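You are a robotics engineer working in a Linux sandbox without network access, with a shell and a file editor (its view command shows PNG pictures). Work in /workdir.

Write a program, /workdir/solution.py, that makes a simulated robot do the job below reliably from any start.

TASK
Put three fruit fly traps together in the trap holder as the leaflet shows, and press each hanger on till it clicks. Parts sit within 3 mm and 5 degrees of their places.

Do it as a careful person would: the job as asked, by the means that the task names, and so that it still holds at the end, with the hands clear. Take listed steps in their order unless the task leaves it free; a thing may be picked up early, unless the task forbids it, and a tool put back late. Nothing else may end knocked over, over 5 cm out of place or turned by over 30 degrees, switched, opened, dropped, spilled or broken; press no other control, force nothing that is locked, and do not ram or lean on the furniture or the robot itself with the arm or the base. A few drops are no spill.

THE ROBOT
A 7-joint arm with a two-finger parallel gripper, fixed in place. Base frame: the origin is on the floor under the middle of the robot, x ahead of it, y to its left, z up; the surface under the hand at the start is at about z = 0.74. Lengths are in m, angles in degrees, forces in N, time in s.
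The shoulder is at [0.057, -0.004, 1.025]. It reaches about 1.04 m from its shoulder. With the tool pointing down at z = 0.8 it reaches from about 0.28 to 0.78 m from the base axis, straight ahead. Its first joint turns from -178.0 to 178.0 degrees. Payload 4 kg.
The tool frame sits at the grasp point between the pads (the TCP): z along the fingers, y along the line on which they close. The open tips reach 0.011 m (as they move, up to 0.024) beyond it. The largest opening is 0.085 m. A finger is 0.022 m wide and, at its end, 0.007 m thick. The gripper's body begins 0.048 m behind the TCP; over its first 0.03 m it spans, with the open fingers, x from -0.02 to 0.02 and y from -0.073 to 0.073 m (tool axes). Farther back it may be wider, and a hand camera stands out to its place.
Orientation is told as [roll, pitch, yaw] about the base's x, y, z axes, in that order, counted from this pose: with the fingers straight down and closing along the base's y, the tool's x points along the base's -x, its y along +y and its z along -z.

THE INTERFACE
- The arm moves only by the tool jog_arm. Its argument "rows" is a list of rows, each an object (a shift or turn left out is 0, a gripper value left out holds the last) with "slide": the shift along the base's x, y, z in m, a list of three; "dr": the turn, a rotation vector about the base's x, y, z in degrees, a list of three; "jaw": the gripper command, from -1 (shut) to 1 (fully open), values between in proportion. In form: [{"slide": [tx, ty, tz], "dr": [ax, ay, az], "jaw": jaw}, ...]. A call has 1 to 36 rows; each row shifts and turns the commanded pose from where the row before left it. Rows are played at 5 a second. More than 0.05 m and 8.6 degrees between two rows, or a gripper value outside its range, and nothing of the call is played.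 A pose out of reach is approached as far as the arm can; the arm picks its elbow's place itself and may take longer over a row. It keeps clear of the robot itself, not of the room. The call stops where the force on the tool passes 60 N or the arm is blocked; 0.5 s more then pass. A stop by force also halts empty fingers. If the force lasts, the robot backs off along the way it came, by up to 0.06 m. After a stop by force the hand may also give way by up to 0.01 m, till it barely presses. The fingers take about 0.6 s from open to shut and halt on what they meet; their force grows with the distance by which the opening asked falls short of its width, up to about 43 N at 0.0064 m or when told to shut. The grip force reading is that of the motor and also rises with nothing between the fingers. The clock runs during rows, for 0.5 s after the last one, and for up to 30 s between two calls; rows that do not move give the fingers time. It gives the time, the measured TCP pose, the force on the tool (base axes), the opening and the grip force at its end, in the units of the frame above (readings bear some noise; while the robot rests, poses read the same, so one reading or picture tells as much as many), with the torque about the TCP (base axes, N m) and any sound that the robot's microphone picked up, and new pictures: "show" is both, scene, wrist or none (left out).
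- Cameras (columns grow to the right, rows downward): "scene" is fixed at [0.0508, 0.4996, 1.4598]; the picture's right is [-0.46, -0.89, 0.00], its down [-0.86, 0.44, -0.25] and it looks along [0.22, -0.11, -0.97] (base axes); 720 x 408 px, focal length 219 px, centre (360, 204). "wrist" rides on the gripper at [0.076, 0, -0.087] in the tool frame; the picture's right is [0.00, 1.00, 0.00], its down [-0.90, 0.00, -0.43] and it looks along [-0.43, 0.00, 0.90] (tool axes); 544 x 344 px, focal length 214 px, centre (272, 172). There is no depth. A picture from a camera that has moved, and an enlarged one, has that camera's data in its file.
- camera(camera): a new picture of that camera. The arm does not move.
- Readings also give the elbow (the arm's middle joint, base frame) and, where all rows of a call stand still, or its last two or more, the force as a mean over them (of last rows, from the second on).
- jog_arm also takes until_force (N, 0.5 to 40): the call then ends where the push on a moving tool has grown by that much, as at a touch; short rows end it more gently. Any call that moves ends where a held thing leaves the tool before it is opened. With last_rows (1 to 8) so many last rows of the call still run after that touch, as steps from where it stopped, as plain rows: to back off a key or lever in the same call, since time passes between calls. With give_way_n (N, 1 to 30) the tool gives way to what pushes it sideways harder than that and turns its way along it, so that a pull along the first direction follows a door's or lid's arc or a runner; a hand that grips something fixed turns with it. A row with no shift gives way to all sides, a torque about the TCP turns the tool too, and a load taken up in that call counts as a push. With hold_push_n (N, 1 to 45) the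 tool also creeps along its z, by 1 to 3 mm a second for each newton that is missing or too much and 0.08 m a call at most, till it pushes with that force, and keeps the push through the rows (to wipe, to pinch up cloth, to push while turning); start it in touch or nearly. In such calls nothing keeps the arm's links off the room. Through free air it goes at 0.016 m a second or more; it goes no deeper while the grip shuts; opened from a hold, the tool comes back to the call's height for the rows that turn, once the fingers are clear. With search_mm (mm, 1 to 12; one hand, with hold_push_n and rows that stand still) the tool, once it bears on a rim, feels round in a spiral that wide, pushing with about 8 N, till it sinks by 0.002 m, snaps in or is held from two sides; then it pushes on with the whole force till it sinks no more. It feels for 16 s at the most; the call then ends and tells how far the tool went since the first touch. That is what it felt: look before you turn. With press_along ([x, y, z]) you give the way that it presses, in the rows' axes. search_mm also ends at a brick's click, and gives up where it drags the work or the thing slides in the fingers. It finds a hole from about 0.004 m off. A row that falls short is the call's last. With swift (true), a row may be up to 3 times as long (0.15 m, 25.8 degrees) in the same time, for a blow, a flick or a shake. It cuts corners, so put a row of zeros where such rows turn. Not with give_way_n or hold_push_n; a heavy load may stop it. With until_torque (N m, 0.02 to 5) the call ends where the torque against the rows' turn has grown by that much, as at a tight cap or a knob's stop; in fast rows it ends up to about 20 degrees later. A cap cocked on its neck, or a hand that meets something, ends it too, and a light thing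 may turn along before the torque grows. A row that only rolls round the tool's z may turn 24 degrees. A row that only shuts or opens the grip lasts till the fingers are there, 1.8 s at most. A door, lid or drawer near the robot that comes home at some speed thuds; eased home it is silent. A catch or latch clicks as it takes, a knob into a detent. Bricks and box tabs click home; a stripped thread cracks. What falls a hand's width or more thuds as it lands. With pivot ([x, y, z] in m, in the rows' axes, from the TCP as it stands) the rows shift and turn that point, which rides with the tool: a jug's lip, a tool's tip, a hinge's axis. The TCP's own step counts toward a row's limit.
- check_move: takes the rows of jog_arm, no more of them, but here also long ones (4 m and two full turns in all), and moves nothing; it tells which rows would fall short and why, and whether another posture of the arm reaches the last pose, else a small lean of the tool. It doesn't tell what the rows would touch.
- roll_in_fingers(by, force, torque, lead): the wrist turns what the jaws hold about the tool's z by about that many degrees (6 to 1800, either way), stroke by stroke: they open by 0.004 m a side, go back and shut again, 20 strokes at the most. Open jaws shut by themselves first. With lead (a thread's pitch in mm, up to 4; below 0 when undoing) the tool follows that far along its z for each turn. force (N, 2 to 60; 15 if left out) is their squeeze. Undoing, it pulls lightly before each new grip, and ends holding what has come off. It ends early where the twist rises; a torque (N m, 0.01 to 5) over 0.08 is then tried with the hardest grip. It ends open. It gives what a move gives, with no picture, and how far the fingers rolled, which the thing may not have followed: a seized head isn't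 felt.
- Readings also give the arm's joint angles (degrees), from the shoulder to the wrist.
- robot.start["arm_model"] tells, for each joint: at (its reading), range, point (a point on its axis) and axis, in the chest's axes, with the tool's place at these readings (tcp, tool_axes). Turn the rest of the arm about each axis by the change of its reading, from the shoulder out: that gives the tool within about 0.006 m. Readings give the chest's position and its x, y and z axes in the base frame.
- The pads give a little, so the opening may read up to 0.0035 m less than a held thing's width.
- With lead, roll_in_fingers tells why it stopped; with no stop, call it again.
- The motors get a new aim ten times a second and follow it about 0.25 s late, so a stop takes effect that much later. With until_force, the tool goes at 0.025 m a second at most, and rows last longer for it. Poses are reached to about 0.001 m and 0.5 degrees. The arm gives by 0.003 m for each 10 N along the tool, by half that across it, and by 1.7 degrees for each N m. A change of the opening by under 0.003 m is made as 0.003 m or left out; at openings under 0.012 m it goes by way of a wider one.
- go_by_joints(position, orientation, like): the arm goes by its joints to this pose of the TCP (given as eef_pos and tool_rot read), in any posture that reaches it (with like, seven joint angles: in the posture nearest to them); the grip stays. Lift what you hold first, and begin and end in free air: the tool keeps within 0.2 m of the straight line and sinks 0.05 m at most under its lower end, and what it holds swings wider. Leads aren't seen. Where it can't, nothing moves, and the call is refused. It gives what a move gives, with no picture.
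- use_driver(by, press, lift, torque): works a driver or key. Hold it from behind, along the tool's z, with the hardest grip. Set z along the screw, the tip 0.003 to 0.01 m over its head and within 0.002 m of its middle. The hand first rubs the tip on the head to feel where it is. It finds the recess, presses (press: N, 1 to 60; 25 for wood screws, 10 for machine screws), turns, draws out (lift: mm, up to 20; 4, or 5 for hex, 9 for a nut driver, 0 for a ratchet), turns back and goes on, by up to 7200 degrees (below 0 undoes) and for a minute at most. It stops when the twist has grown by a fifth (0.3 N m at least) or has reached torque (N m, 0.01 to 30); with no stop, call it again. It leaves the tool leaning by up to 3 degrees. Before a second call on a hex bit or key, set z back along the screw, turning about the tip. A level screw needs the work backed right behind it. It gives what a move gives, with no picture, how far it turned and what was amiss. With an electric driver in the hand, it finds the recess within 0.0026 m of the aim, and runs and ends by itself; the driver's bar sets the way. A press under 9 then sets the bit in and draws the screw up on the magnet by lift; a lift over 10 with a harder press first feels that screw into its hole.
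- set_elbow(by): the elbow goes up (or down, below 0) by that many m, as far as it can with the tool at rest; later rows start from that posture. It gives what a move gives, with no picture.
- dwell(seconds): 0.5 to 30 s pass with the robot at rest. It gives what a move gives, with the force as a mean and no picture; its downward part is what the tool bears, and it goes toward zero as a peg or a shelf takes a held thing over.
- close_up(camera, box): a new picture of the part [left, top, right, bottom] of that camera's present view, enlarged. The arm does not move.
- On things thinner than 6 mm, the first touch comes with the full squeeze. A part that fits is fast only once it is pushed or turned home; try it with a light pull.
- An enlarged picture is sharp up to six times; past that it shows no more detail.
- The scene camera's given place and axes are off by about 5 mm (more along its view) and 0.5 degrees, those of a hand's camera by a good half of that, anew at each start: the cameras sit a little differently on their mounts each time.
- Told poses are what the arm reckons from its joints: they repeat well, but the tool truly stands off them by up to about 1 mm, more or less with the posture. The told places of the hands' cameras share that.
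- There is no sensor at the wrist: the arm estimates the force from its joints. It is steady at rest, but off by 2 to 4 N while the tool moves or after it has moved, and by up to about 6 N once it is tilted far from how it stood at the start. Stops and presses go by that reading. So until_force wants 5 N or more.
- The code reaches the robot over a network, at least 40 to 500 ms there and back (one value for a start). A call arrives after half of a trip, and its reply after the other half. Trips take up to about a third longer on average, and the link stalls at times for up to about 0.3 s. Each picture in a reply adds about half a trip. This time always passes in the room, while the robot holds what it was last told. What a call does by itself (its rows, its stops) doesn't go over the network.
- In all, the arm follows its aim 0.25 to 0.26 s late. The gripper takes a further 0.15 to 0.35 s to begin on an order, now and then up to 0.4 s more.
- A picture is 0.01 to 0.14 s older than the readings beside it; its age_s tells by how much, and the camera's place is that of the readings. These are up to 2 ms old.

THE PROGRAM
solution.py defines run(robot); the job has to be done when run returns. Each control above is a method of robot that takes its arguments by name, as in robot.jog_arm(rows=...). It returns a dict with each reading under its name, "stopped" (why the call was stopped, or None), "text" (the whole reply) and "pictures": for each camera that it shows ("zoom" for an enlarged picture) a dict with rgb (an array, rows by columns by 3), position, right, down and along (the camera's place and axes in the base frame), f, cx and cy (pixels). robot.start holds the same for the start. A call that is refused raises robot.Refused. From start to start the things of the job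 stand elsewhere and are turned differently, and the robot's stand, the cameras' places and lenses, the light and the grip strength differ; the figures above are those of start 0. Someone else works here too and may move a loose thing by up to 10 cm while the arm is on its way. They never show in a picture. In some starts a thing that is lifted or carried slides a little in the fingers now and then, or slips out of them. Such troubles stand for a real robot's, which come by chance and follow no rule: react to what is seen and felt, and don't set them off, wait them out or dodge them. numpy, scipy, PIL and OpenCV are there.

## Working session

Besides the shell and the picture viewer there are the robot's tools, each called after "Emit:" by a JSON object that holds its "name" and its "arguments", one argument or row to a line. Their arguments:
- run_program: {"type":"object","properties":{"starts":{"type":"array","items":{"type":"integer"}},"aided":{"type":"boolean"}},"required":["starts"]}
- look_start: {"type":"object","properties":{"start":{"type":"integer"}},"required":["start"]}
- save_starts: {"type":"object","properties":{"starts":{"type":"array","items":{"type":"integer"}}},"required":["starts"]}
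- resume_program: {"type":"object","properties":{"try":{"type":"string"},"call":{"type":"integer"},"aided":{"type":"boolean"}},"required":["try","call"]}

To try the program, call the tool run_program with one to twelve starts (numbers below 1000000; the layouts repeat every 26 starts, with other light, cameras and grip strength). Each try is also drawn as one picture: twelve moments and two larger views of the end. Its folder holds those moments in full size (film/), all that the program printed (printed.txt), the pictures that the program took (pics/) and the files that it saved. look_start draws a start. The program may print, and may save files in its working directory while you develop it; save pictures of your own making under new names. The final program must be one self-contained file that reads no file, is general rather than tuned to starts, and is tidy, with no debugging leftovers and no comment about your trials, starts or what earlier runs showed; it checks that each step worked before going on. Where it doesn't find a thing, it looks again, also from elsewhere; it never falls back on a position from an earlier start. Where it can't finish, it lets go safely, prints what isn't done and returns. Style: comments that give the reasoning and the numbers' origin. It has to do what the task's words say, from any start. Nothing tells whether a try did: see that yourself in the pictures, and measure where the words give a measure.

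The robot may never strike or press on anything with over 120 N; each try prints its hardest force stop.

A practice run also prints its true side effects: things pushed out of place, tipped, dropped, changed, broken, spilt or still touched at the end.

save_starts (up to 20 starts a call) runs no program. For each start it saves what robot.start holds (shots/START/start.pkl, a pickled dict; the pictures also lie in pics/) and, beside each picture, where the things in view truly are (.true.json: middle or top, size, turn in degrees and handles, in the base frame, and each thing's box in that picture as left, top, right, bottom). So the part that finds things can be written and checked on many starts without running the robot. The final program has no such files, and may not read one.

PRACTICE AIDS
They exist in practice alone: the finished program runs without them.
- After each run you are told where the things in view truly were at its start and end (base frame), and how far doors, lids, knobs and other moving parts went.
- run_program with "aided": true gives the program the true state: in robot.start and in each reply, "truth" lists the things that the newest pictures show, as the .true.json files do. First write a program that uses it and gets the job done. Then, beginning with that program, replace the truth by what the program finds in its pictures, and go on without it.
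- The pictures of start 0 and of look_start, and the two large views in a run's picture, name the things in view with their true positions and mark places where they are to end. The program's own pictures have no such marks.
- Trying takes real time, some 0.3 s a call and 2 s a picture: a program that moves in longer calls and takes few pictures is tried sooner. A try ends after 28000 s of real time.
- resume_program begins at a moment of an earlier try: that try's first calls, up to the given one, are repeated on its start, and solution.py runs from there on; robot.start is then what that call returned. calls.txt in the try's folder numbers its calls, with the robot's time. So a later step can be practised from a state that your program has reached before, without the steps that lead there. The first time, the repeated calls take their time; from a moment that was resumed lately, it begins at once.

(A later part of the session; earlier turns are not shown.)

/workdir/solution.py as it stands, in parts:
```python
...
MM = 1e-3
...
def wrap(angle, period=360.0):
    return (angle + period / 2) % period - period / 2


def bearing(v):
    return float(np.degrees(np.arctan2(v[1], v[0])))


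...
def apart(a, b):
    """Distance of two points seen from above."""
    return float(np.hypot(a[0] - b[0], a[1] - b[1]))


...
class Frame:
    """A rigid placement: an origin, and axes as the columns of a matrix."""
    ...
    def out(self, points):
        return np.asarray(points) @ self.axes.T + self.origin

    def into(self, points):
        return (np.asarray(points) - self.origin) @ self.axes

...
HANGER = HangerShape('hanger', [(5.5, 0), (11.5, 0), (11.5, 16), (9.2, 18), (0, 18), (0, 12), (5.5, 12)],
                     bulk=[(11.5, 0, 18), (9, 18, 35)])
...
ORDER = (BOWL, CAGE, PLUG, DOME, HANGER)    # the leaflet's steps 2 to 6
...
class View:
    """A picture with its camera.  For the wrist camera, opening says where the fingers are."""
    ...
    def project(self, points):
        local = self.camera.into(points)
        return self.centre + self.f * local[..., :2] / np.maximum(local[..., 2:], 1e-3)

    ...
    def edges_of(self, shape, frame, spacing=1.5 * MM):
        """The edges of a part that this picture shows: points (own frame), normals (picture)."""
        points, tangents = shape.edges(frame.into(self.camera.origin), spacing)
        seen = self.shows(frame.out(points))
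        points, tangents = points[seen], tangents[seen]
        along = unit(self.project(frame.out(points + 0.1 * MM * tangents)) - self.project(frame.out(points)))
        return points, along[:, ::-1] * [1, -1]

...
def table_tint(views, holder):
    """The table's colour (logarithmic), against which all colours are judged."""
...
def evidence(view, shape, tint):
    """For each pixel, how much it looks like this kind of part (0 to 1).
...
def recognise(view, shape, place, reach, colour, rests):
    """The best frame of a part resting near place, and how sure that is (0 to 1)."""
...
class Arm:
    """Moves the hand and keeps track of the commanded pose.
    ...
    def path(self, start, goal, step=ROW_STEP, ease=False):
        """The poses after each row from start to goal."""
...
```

```bash
cd /workdir && cat src/d_find.py dev/t_collect.py dev/t3.py mont.py
```

```text
# ---------------------------------------------------------------- finding things

def ring_frames(holder):
    return [holder @ Frame(np.array([k * RING_PITCH, 0, 0]), np.eye(3)) for k in (-1, 0, 1)]


def find_holder(view):
    """The holder's frame (x along it, y away from the robot) in a wide picture, or None.

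    In a plan view it is three dark rings in a row, each round a warm-coloured middle.
    """
    cell = 0.003
    grid = np.stack(np.meshgrid(np.arange(-0.9, 0.9, cell), np.arange(-0.9, 0.9, cell), TABLE + 0.02), -1)[:, :, 0]
    plan = view.sample(np.log(view.rgb.astype(np.float32) + 12), view.project(grid))
    red, warmth = plan[..., 0], plan[..., 0] - plan[..., 2]
    ticks = np.arange(-14, 15) * cell
    radius, angle = np.hypot(*np.meshgrid(ticks, ticks)), np.arctan2(*np.meshgrid(ticks, ticks))

    def mean(image, region):
        return cv2.filter2D(image, -1, (region / region.sum()).astype(np.float32))

    band, sector = np.abs(radius - 0.0355) < 0.003, np.floor(angle / (np.pi / 4)) % 8
    lightest = np.max([mean(red, band & (sector == k)) for k in range(8)], axis=0)
    ring = np.minimum(mean(red, radius < 0.02) - lightest, 2 * mean(warmth, radius < 0.02))
    ring = cv2.dilate(ring * view.shows(grid), np.ones((3, 3), np.uint8))
    best, holder = 0.15, None       # the wood is about twice as light as the rings: 0.7
    for heading in range(0, 180, 2):
        dx, dy = np.round(level(heading)[:2] * RING_PITCH / cell).astype(int)
        row = np.minimum(ring, np.minimum(np.roll(ring, (dy, dx), (0, 1)), np.roll(ring, (-dy, -dx), (0, 1))))
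        if row.max() > best:
            best, middle = row.max(), at_height(grid.reshape(-1, 3)[row.argmax()], TABLE)
            holder = Frame(middle, turn('z', heading if level(heading + 90) @ middle > 0 else heading + 180))
    return holder


def calibrate(views, holder):
    """The camera's mount and the holder's frame from views of the rings at several headings.

    A mount error turns with the hand and the holder does not, which tells the two
    apart.  Returns the mount, the holder and the share of the rings' edges found.
    """
    tops = [RING.circle(r, z, 3 * MM) for r, z in RING.profile[1:]]
    points = np.concatenate([ring.out(p) for ring in ring_frames(Frame(np.zeros(3), np.eye(3))) for p, _ in tops])
    tangents = np.concatenate([t for _ in range(3) for _, t in tops])
    # The told mount is good to about 3 mm and 0.3 degrees; the holder is free.
    sigma = np.r_[[3 * MM] * 3, [np.radians(0.3)] * 3, 0.05, 0.05, 0.2]

    def placed(x):
        for view in views:
            view.remount((x * sigma)[:6])
        dx, dy, angle = (x * sigma)[6:]
        return Frame(holder.origin + [dx, dy, 0], rotvec(angle * UP) @ holder.axes)

    def misfit(x, matches):
        world = placed(x).out(points)
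        return np.concatenate([x] + [((view.project(world[keep]) - target) * normals).sum(1)
                                     for view, (keep, target, normals) in zip(views, matches)])

    # First each ring is found in each view by itself, then all edges are fitted together.
    own = [[refine(view, RING, search(view, RING, [ring], np.eye(3)[:2], 0.02, MM)[0], np.eye(3),
                   (5, 5, 2, 0, 0, 0))[0] for ring in ring_frames(holder)] for view in views]
    world = [np.concatenate([ring.out(p) for ring in rings for p, _ in tops]) for rings in own]
    x, found = np.zeros(9), 0.0
    for softness in (4.0, 1.0, 0.5):
        matches, shares = [], []
        for view, spots in zip(views, world):
            pixels = view.project(spots)
            normals = unit(view.project(spots + 0.1 * MM * tangents @ holder.axes.T) - pixels)[:, ::-1] * [1, -1]
            offset, strength = view.match(pixels, normals, 2)
            seen = view.shows(spots)
            keep = seen & (strength > 0)
            matches.append((keep, (pixels + offset[:, None] * normals)[keep], normals[keep]))
            shares.append(np.sum(keep & (np.abs(offset) < 0.8)) / max(seen.sum(), 1))
        x = least_squares(misfit, x, args=(matches,), loss='cauchy', f_scale=softness).x
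        world, found = [placed(x).out(points)] * len(views), float(np.mean(shares))
    return (x * sigma)[:6], placed(x), found


def plan_grid(holder, z, cell):
    """Points at the height z over the work area: 0.7 m to either side of the holder."""
    u, v = np.meshgrid(np.arange(-0.7, 0.7, cell), np.arange(-0.4, 0.4, cell))
    return holder.out(np.dstack([u, v, 0 * u + z - TABLE]))


def plan_view(views, images, grid):
    """The mean of the views' images on a grid of points, and where any view shows it."""
    total, weight = 0.0, 0.0
    for view, image in zip(views, images):
        seen = view.shows(grid) * np.abs(unit(grid - view.camera.origin)[..., 2]) ** 4
        total, weight = total + seen * view.sample(image, view.project(grid)), weight + seen
    return (total / np.maximum(weight, 1e-6)).astype(np.float32), weight > 0


def table_tint(views, holder):
    """The table's colour (logarithmic), against which all colours are judged."""
    grid = plan_grid(holder, TABLE, 0.01)
    local = holder.into(grid)
    near = (np.abs(local[..., 0]) < 0.4) & (np.abs(local[..., 1] + 0.03) < 0.18)
    colours = np.concatenate([view.sample(view.log, view.project(grid))[near & view.shows(grid)] for view in views])
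    return np.median(colours - colours.mean(axis=1, keepdims=True), axis=0)


def ramp(value, low, high):
    return np.clip((value - low) / (high - low), 0, 1).astype(np.float32)


def find_table(views, tint, holder):
    """The table top's outline as lines (nx, ny, c): nx x + ny y + c is negative inside."""
    grid = plan_grid(holder, TABLE, 0.005)
    local = holder.into(grid)
    near = (np.abs(local[..., 0]) < 0.4) & (np.abs(local[..., 1] + 0.03) < 0.18)
    images = []
    for view in views:
        r, g, b = np.moveaxis(cv2.GaussianBlur(view.log, (0, 0), 1.5) - tint, 2, 0)
        sample = view.sample(g.astype(np.float32), view.project(grid))[near & view.shows(grid)]
        usual = np.median(sample if len(sample) > 50 else g)
        # Floor and wall are warmer by 0.15 or more; the robot's stand is far darker.
        images.append((1 - ramp(np.abs(r - b), 0.05, 0.11)) * ramp(g - usual, -0.8, -0.5))
    alike, _ = plan_view(views, images, grid)
    top = cv2.morphologyEx((alike > 0.6).astype(np.uint8), cv2.MORPH_OPEN, np.ones((7, 7), np.uint8))
    _, labels = cv2.connectedComponents(top)
    counts = np.bincount(labels[near & (labels > 0)], minlength=2)
    pieces = np.isin(labels, np.flatnonzero(counts > 200))
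    if not pieces.any():
        raise Failure('the table top was not recognised')
    return ConvexHull(grid[pieces][:, :2]).equations


def inside(outline, points):
    """How far points lie inside an outline."""
    return -(np.asarray(points)[..., :2] @ outline[:, :2].T + outline[:, 2]).max(axis=-1)


def evidence(view, shape, tint):
    """For each pixel, how much it looks like this kind of part (0 to 1).

    The limits lie midway between the parts' colours and the holder's wood.
    """
    r, g, b = np.moveaxis(view.log - tint, 2, 0)
    colours = {BOWL: ramp(np.minimum(r, g) - b, 0.6, 1.0),
               CAGE: ramp(g - np.maximum(r, b), 0.1, 0.3),
               PLUG: ramp(r - np.maximum(g, b), 0.45, 0.7)}
    if shape in colours:
        return colours[shape]
    # The hanger is darker, and the dome lighter, than the 12 cm of table round it.
    light = np.maximum(np.maximum(r, g), b).astype(np.float32)
    middle = view.on_level(view.size / 2, TABLE)
    shrink = max(1.0, 0.12 * view.scale(middle) / 31)
    small = cv2.resize(light, None, fx=1 / shrink, fy=1 / shrink, interpolation=cv2.INTER_AREA)
    ground = cv2.medianBlur(np.clip(small * 40, 0, 255).astype(np.uint8), 31).astype(np.float32) / 40
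    contrast = light - cv2.resize(ground, tuple(view.size.tolist()))
    plain = (1 - np.max(list(colours.values()), axis=0)) * (1 - ramp(r - b, 0.35, 0.55))
    return plain * (ramp(-contrast, 0.15, 0.45) if shape is HANGER else ramp(contrast, 0.0, 0.15))


def peaks(image, grid, spacing, least, most):
    """The strongest places of a plan view, at least spacing apart."""
    image, places = image.copy(), []
    while len(places) < most and image.max() > least:
        place = grid.reshape(-1, 3)[image.argmax()]
        image[np.linalg.norm(grid - place, axis=2) < spacing] = -1
        places.append(place)
    return places


def likely_places(views, shape, tint, holder, allowed):
    """Where the pictures show a patch of the part's colour and size, strongest first."""
    cell = 0.003
    grid = plan_grid(holder, TABLE + min(shape.height / 2, 0.035), cell)
    image, _ = plan_view(views, [evidence(view, shape, tint) for view in views], grid)
    image *= allowed(grid)
    size = shape.radius / cell
    patch = cv2.GaussianBlur(image, (0, 0), 0.6 * size) - cv2.GaussianBlur(image, (0, 0), 1.5 * size)
    return peaks(patch, grid, 1.7 * shape.radius, 0.03 if shape is DOME else 0.08, 10)


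def resting_frames(shape, place, rest, headings):
    """Frames of a part that rests in this way with its middle over place."""
    tilt, height = rest
    standing = abs(tilt - 90) > 89
    spins = (0, 45, 90, 135) if shape is HANGER else (0,)
    if standing:
        headings, spins = (0,), (range(0, 180, 15) if shape is HANGER else spins)
    frames = []
    for heading, spin in itertools.product(headings, spins):
        axes = turn('z', heading) @ turn('y', tilt) @ turn('z', spin)
        middle = axes[:, 2] * (0.03 if shape is BOWL else 0.4 * shape.height)
        frames.append(Frame(at_height(place - middle, TABLE + height), axes))
    return frames


def agreement(view, shape, frame, colour):
    """How well the part's silhouette covers its colour in the picture (0 to 1)."""
    inside, free = view.silhouette(shape, frame), ~view.hand_mask()
    width = 2 * max(1, int(0.2 * shape.radius * view.scale(frame.origin))) + 1
    around = (cv2.dilate(inside.astype(np.uint8), np.ones((width, width), np.uint8)) > 0) & ~inside
    if (inside & free).sum() < 20 or (around & free).sum() < 10:
        return 0.0
    return float(max(0.0, colour[inside & free].mean() - 0.7 * colour[around & free].mean()))


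def recognise(view, shape, place, reach, colour, rests):
    """The best frame of a part resting near place, and how sure that is (0 to 1)."""
    results = []
    for rest in rests:
        frames = resting_frames(shape, place, rest, range(0, 360, 15))
        step = max(1.5 * MM, shape.radius / 16)
        # A lying part looks much alike end for end, so each half of the headings gets its own fit.
        groups = [frames[k:k + max(1, len(frames) // 4)] for k in range(0, len(frames), max(1, len(frames) // 4))]
        for group in groups:
            frame, _ = search(view, shape, group, np.eye(3)[:2], reach, step)
            side = unit(np.cross(UP, frame.axis)) if 1 < rest[0] < 179 else np.array([0.0, 1.0, 0.0])
            spin = 25 if shape is HANGER else 0
            if abs(rest[0] - 90) < 1:
                basis, freedom = np.c_[UP, side, frame.axis], (0.4, 5, 5, 12, 0, spin)
            else:
                basis, freedom = np.c_[np.cross(side, UP), side, UP], (5, 5, 0.4, 0, 0, 12 if 1 < rest[0] < 179 else spin)
            frame, found = refine(view, shape, frame, basis, freedom)
            sharp = float(scan(view, shape, frame, np.zeros((1, 3)), 0.3 * MM)[0])
            match = 1.0 if shape.clear else agreement(view, shape, frame, colour)
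            results.append((frame, (found * sharp * match) ** (1 / (2 if shape.clear else 3))))
    return max(results, key=lambda result: result[1])


def find_leaflet(views, tint, holder):
    """The frame of the leaflet's front foot (y to its back): where warm paper begins behind the holder."""
    cell = 0.005
    grid = plan_grid(holder, TABLE + 0.015, cell)
    paper, _ = plan_view(views, [ramp((view.log - tint) @ [1, 0, -1], 0.06, 0.16) for view in views], grid)
    behind = holder.into(grid)[..., 1] > BOARD[1] + 0.03
    u, v = np.meshgrid(np.arange(-55, 56) * cell, np.arange(-20, 21) * cell)
    best, leaflet = 0.4, None
    for angle in range(-14, 15):
        along, back, _ = np.moveaxis(np.dstack([u, v, 0 * u]) @ turn('z', angle), 2, 0)
        face = (np.abs(along) < LEAFLET_HALF_WIDTH) & (back > 0.005) & (back < 0.035)
        front = (np.abs(along) < LEAFLET_HALF_WIDTH) & (back < 0) & (back > -0.025)
        ends = (np.abs(np.abs(along) - LEAFLET_HALF_WIDTH - 0.025) < 0.015) & (np.abs(back - 0.015) < 0.015)
        kernel = face / face.sum() - 0.7 * front / front.sum() - 0.3 * ends / ends.sum()
        score = cv2.filter2D(paper, -1, kernel.astype(np.float32)) * behind
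        if score.max() > best:
            best = score.max()
            leaflet = Frame(at_height(grid.reshape(-1, 3)[score.argmax()], TABLE), turn('z', angle) @ holder.axes)
    return leaflet

import pickle
def look(a,point=None,half=None):
    if point is None: return a.robot.camera(camera='wrist')['pictures']['wrist']
    local=(a.pose.frame@CAMERA).into(point);f=213.5
    mid=WRIST_SIZE/2+f*local[:2]/local[2];h=min(172,max(172/6,f*half/local[2]))*WRIST_SIZE/344
    mid=np.clip(mid,h,WRIST_SIZE-h)
    return a.robot.close_up(camera='wrist',box=[int(round(v)) for v in np.r_[mid-h,mid+h]])['pictures']['zoom']
def run(robot):
    a=Arm(robot);D={'truth':robot.start['truth'],'cal':[],'survey':[],'close':[]}
    H=find_holder(View(robot.start['pictures']['scene']));D['holder']=(H.origin,H.axes)
    az=a.azimuth(H.origin)
    a.move(a.aim.at(1.06))
    for d in (-55,-33,-11,11,33,55):
        a.move(a.polar(.52,az+d,1.06,90));a.raise_elbow();D['survey'].append(look(a))
    for u,sw,z in [(-.1,120,.93),(.1,40,.98),(-.1,-40,.98),(.1,-120,.93)]:
        X=H.out([u,0,.02]);p=a.polar(min(a.radius(X),.62),a.azimuth(X),z,sw)
        a.move(p);a.raise_elbow();D['cal'].append(look(a,H.out([u*.62,0,.02]),.09))
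    seen=set()
    for t in robot.start['truth']:
        if t['name'] in seen and 'hanger' not in t['name'] or t['name']=='leaflet': continue
        X=np.array(t['centre'])
        if a.radius(X)>.72: continue
        seen.add(t['name'])
        p=a.polar(min(a.radius(X),.64),a.azimuth(X),.93,-90);p=p.shifted(.03*level(p.heading+180))
        a.move(p);a.raise_elbow();D['close'].append((t,look(a,X,.09 if t['size'][0]>.05 else .05),a.reply['truth']))
    D['truth2']=a.reply['truth']
    pickle.dump(D,open('D.pkl','wb'))
import sys,pickle,time;sys.path.insert(0,'/workdir')
from solution import *
from PIL import Image
np.set_printoptions(precision=3,suppress=True,linewidth=200)
ims=[]
for i in [0,2,3,5,6,8,10]:
    D=pickle.load(open(f'/workdir/dev/D{i}.pkl','rb'));H=Frame(*D['H'])
    vs=[View(p,.085,D['mount']) for p in D['survey']];tint=table_tint(vs,H);t0=time.time()
    L=find_leaflet(vs,tint,H);print(i,tint,'leaflet',H.into(L.out([0,.0965,0])),round(bearing(L.axes[:,0])),[ (H.into(t['centre']),t['yaw']) for t in D['truth']+D['truth2'] if t['name']=='leaflet'][:1])
    tab=find_table(vs,tint,H)
    def allowed(g):
        l=L.into(g);h=H.into(g)
        return (inside(tab,g)>0)&~((abs(l[...,0])<.25)&(l[...,1]>-.005))&~((abs(h[...,0])<BOARD[0])&(abs(h[...,1])<BOARD[1]-.004))
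    g=plan_grid(H,.77,.003);im=np.dstack([plan_view(vs,[v.rgb[...,c].astype(np.float32) for v in vs],g)[0] for c in range(3)]).astype(np.uint8);im[~allowed(g),2]=200
    e=np.dstack([plan_view(vs,[evidence(v,s,tint) for v in vs],g)[0]*255 for s in (HANGER,DOME,DOME)]).astype(np.uint8);ims.append(np.concatenate([im,e]))
    for s in (DOME,HANGER):
        T=[np.array(t['centre']) for t in D['truth'] if s.name in t['name']];out=[]
        for k,pl in enumerate(likely_places(vs,s,tint,H,allowed)[:7]):
            v=max(vs,key=lambda v:v.shows(pl+np.array([[.02,0,0],[-.02,0,0],[0,.02,0],[0,-.02,0]])).mean()+.3*abs(unit(pl-v.camera.origin)[2]))
            fr,q=recognise(v,s,pl,max(.008,.4*s.radius),evidence(v,s,tint),[(90,.0115)] if s is HANGER else [(0,0)])
            e=min(apart(fr.out([0,0,s.height/2]),t) for t in T)
            out.append(f'{q:.2f}/{e*1e3:.0f}'+('' if e<.01 else '*'))
        print('   ',s.name,' '.join(out))
    print('   t',round(time.time()-t0))
    if 0:
        v=vs[3];im=v.rgb.copy();h=LEAFLET_HEIGHT;d=h*np.tan(np.radians(LEAFLET_LEAN))
        P=v.project(L.out([[-.21,0,0],[.21,0,0],[.21,d,h],[-.21,d,h]]));cv2.polylines(im,[P.astype(np.int32)],True,(255,0,255));im[v.hand_mask(),2]=160;ims.append(im)
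Image.fromarray(np.concatenate([ims[k] for k in (1,2,5)],1)).save('/workdir/m1.png')
import sys
from PIL import Image, ImageDraw
def mont(files,out,cols=2,rot=0,scale=1.0,label=True):
    ims=[Image.open(f).convert('RGB') for f in files]
    if rot: ims=[i.rotate(rot,expand=True) for i in ims]
    if scale!=1: ims=[i.resize((int(i.width*scale),int(i.height*scale)),Image.LANCZOS) for i in ims]
    w=max(i.width for i in ims);h=max(i.height for i in ims)
    rows=(len(ims)+cols-1)//cols
    W=Image.new('RGB',(w*cols,h*rows))
    for k,i in enumerate(ims):
        if label: ImageDraw.Draw(i).text((3,3),files[k].split('/')[-1],fill=(255,0,255))
        W.paste(i,(w*(k%cols),h*(k//cols)))
    W.save(out)
if __name__=='__main__':
    mont(sys.argv[4:],sys.argv[1],int(sys.argv[2]),scale=float(sys.argv[3]))
```

View /workdir/start0/pics/000_scene.png

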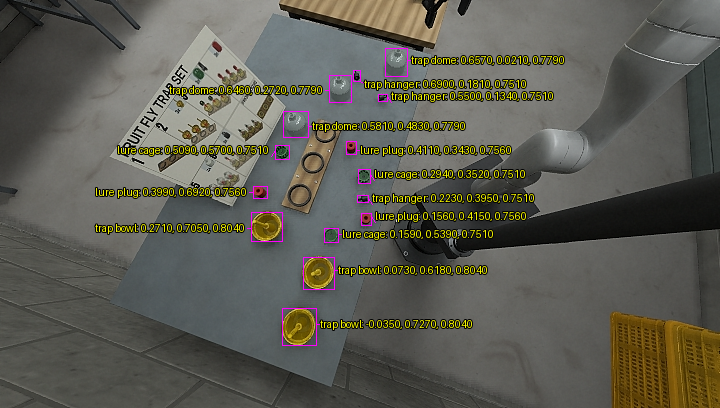

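View /workdir/start0/pics/000_wrist.png

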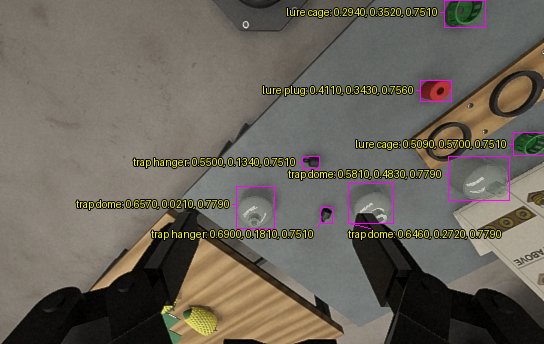

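```bash
cd /workdir && ls runs | tail -20; ls; ls runs/$(ls runs | tail -1); python3 - <<'E'
import pickle,sys
sys.path.insert(0,'/workdir')
from solution import *
np.set_printoptions(precision=3,suppress=True,linewidth=200)
for i in [0,2,3,5,6,8,10]:
    D=pickle.load(open(f'/workdir/dev/D{i}.pkl','rb'));H=Frame(*D['H'])
    print(i,'H',H.origin,round(bearing(H.axes[:,0])))
    s=''
    for t in sorted(D['truth'],key=lambda t:t['name']):
        l=H.into(t['centre']);s+=f"{t['name'].split()[-1][:2]}({l[0]*100:.0f},{l[1]*100:.0f}|r{np.hypot(t['centre'][0]-.057,t['centre'][1])*100:.0f}) "
    print('  ',s)
E
```

```text
002_start1
003_start1
004_start1
005_start1
006_start1
007_start1
008_start12
008_start4
009_start4
010_start0
010_start10
010_start2
010_start3
010_start5
010_start6
010_start8
build.sh
dev
lib0.py
m1.png
m2.png
mont.py
pics
runs
shots
solution.py
src
start0
t
D.pkl
calls.txt
film
film.png
pics
printed.txt
solution.py
0 H [0.417 0.489 0.74 ] -45
   ca(1,12|r73) ca(1,-18|r42) ca(-22,-15|r55) pl(-13,-24|r43) pl(-16,13|r77) pl(10,-11|r49) bo(-26,5|r74) bo(-49,-15|r73) bo(-33,-15|r62) do(12,11|r71) do(50,-16|r60) do(32,1|r65) ha(34,-16|r51) ha(-7,-20|r43) ha(41,-3|r66) 
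2 H [0.452 0.453 0.74 ] -45
   le(3,24|r84) ca(15,-11|r50) ca(4,-14|r46) ca(-6,9|r69) pl(-22,2|r67) pl(23,-24|r40) pl(15,-19|r42) bo(-28,17|r83) bo(-41,8|r82) bo(-24,-24|r46) do(29,6|r70) do(45,7|r78) do(31,-14|r53) ha(19,2|r64) ha(1,-23|r37) ha(10,8|r68) 
3 H [0.451 0.524 0.74 ] -45
   ca(0,-10|r56) ca(11,-24|r41) ca(-5,-23|r44) pl(-14,-11|r58) pl(-13,-19|r51) pl(-25,-24|r54) bo(-36,-18|r65) bo(-39,6|r85) bo(-25,5|r78) do(18,-12|r54) do(32,3|r71) do(36,-18|r54) ha(5,7|r72) ha(7,-9|r56) ha(20,3|r69) 
5 H [0.417 0.417 0.74 ] -45
   ca(-25,-2|r60) ca(14,-22|r34) ca(16,10|r66) pl(-38,-6|r64) pl(-7,-17|r39) pl(4,-10|r45) bo(-37,5|r72) bo(-21,-20|r43) bo(-10,9|r65) do(30,3|r64) do(46,3|r72) do(25,-12|r48) ha(-8,-9|r47) ha(12,-9|r47) ha(26,-24|r38) 
6 H [0.54  0.049 0.74 ] -90
   ca(-8,-23|r28) ca(-39,-8|r60) ca(5,-22|r26) pl(-9,-11|r39) pl(3,-7|r41) pl(12,-15|r34) bo(-28,-3|r56) bo(-50,-3|r71) bo(-6,10|r59) do(26,1|r54) do(38,-6|r54) do(27,-11|r43) ha(13,10|r59) ha(28,-24|r34) ha(18,-15|r36) 
8 H [0.381 0.453 0.74 ] -45
   ca(-13,-20|r41) ca(10,-15|r40) ca(19,-20|r36) pl(-7,-17|r41) pl(-27,2|r68) pl(-24,-8|r58) bo(-30,16|r81) bo(-49,-13|r72) bo(-34,-15|r59) do(22,7|r64) do(42,-15|r52) do(28,-9|r50) ha(7,7|r62) ha(5,10|r65) ha(-14,-13|r48) 
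10 H [ 0.54  -0.051  0.74 ] -90
   ca(5,-11|r39) ca(-3,12|r61) ca(-12,10|r59) pl(-19,13|r63) pl(-0,-18|r31) pl(-8,-10|r38) bo(-31,16|r69) bo(-46,1|r64) bo(-21,-17|r35) do(29,0|r59) do(40,-10|r59) do(20,-14|r43) ha(3,6|r55) ha(6,-18|r33) ha(37,12|r73) 
```

```bash
cd /workdir && cat > dev/t4.py <<'E'
import sys,pickle,time;sys.path.insert(0,'/workdir')
from solution import *
from PIL import Image
np.set_printoptions(precision=1,suppress=True,linewidth=200)
ims=[]
for i in [0,2,3,5,6,8,10]:
    D=pickle.load(open(f'/workdir/dev/D{i}.pkl','rb'));H=Frame(*D['H'])
    vs=[View(p,.085,D['mount']) for p in D['survey']];tint=table_tint(vs,H);out=[]
    for t,p,now in D['close']:
        s=[s for s in ORDER if s.name in t['name']][0];v=View(p,.085,D['mount']);t0=time.time()
        tt=min([n for n in now if n['name']==t['name']] or [t],key=lambda n:apart(n['centre'],t['centre']))
        fr,q=recognise(v,s,np.array(t['centre'])+[.003,-.002,0],.012,evidence(v,s,tint),[(90,.0115)] if s is HANGER else [(0,0)])
        f2,q2=recognise(v,s,np.array(t['centre'])+[.045,.0,0],.012,evidence(v,s,tint),[(90,.0115)] if s is HANGER else [(0,0)])
        e=(fr.out([0,0,s.height/2])-tt['centre'])*1e3
        out.append(f"{s.name} q{q:.2f}/{q2:.2f} {e[:2]}"+(f" d{wrap(bearing(fr.axis)-tt['yaw']):.0f}" if s is HANGER else '')+f' {time.time()-t0:.0f}s')
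    print(i,' | '.join(out), p['rgb'].shape)
S=pickle.load(open('/workdir/shots/0/start.pkl','rb'))
class R: start=S
a=Arm(R);print(a.shoulder,a.upper*1e3,a.fore*1e3,a.wrist*1e3)
E
python3 dev/t4.py; cat runs/010_start0/calls.txt | head -30
```

```text
0 plug q0.87/0.00 [-0.6  1.1] 0s | dome q0.63/0.14 [-0.3  1.1] 0s | cage q0.89/0.00 [-0.4  0.7] 0s | bowl q0.83/0.15 [-1.3  1.1] 0s | hanger q0.78/0.00 [0.5 0.3] d1 2s | hanger q0.74/0.00 [-0.3  0.9] d0 2s | hanger q0.74/0.00 [1.  0.8] d1 2s (344, 544, 3)
2 cage q0.89/0.00 [-0.8 -0.1] 0s | plug q0.88/0.00 [0.2 0.2] 0s | dome q0.56/0.12 [-0.8 -0.3] 0s | bowl q0.83/0.17 [0.1 0.1] 0s | hanger q0.65/0.04 [-0.5 -0. ] d0 2s | hanger q0.75/0.00 [ 0.1 -0. ] d0 2s | hanger q0.77/0.09 [-0.6  0.2] d-0 2s (344, 544, 3)
3 bowl q0.70/0.15 [-1.2 -0.1] 0s | cage q0.87/0.00 [-0.7  0.4] 0s | plug q0.85/0.00 [-1.1  0.7] 0s | dome q0.49/0.11 [-0.4  0.1] 0s | hanger q0.66/0.00 [-1.6  0.8] d1 2s | hanger q0.71/0.15 [-0.9  0.8] d-0 2s | hanger q0.66/0.01 [-1.4  0.6] d0 2s (344, 544, 3)
5 cage q0.90/0.00 [-0.5  0.4] 0s | plug q0.90/0.00 [-0.6  0.4] 0s | dome q0.60/0.05 [-0.3  0.1] 0s | bowl q0.82/0.12 [-0.  -0.5] 0s | hanger q0.77/0.23 [ 0.1 -0.7] d0 2s | hanger q0.75/0.15 [-0.1  0.4] d-0 2s | hanger q0.83/0.00 [-0.2  0.1] d0 2s (344, 544, 3)
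6 bowl q0.81/0.18 [-0.7 -0.4] 0s | cage q0.89/0.00 [-0.2 -1. ] 0s | plug q0.90/0.00 [ 0.2 -0.8] 0s | dome q0.59/0.09 [-0.4 -0.6] 0s | hanger q0.76/0.00 [-0.4 -0.9] d0 2s | hanger q0.82/0.00 [ 0.2 -0.6] d0 2s | hanger q0.76/0.00 [-0.2 -1.1] d1 2s (344, 544, 3)
8 cage q0.89/0.00 [-0.4 -0.4] 0s | plug q0.88/0.00 [-1.2  0.4] 0s | dome q0.59/0.12 [-1.  -0.1] 0s | bowl q0.00/0.00 [80.5 16.3] 0s | hanger q0.66/0.00 [-1.3  0. ] d0 2s | hanger q0.74/0.00 [-0.5 -0.2] d0 2s | hanger q0.73/0.00 [-0.1 -0.1] d-0 2s (344, 544, 3)
10 bowl q0.85/0.19 [ 0.5 -0.2] 0s | cage q0.89/0.00 [ 0.7 -0.7] 0s | plug q0.89/0.00 [ 0.3 -0.6] 0s | dome q0.49/0.09 [-0.3 -0.9] 0s | hanger q0.70/0.00 [ 0.8 -0.8] d90 2s | hanger q0.71/0.21 [ 0.  -0.3] d0 2s (344, 544, 3)
[ 0.1 -0.   1. ] 420.82326456601703 314.4552432382071 309.50084006348027
1 1.5 s jog_arm
2 5.2 s jog_arm
3 6.5 s set_elbow
4 6.7 s camera
5 9.1 s jog_arm
6 10.4 s set_elbow
7 10.6 s camera
8 13.0 s jog_arm
9 14.3 s set_elbow
10 14.5 s camera
11 16.9 s jog_arm
12 17.0 s camera
13 19.4 s jog_arm
14 20.8 s set_elbow
15 21.0 s camera
16 23.3 s jog_arm
17 23.5 s camera
18 27.3 s jog_arm
19 27.5 s close_up
20 31.5 s jog_arm
21 31.7 s close_up
22 34.6 s jog_arm
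23 34.8 s close_up
24 38.8 s jog_arm
25 40.4 s set_elbow
26 40.6 s close_up
27 43.9 s jog_arm
28 44.1 s close_up
29 47.5 s jog_arm
30 47.7 s close_up
```

```bash
cd /workdir && cat > dev/draw.py <<'E'
import sys;sys.path.insert(0,'/workdir')
from solution import *
from PIL import Image
def overlay(v,fits,col=(255,0,255)):
    im=v.rgb.copy()
    for s,f in fits:
        p,_=v.edges_of(s,f,2.5*MM)
        for x,y in np.round(v.project(f.out(p))).astype(int): im[y:y+1,x:x+1]=col
    return im
E
python3 - <<'E'
import sys,pickle;sys.path.insert(0,'/workdir/dev')
from draw import *
D=pickle.load(open(f'/workdir/dev/D10.pkl','rb'));H=Frame(*D['H'])
vs=[View(p,.085,D['mount']) for p in D['survey']];tint=table_tint(vs,H);ims=[]
for t,p,now in D['close'][-2:]:
    v=View(p,.085,D['mount']);fr,q=recognise(v,HANGER,np.array(t['centre']),.012,evidence(v,HANGER,tint),[(90,.0115)]);print(t,bearing(fr.axis))
    ims.append(overlay(v,[(HANGER,fr)])[40:300,120:420])
Image.fromarray(np.concatenate(ims,1)).save('/workdir/m1.png')
E
```

```text
{'name': 'trap hanger', 'centre': [0.603, -0.077, 0.752], 'size': [0.023, 0.023, 0.035], 'yaw': 64.0, 'tilt': 90, 'foot_top_z': [0.738, 0.765]} 153.88444086446856
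{'name': 'trap hanger', 'centre': [0.365, -0.109, 0.751], 'size': [0.023, 0.023, 0.035], 'yaw': -34.0, 'tilt': 90, 'foot_top_z': [0.74, 0.763]} -34.15169334096839
```

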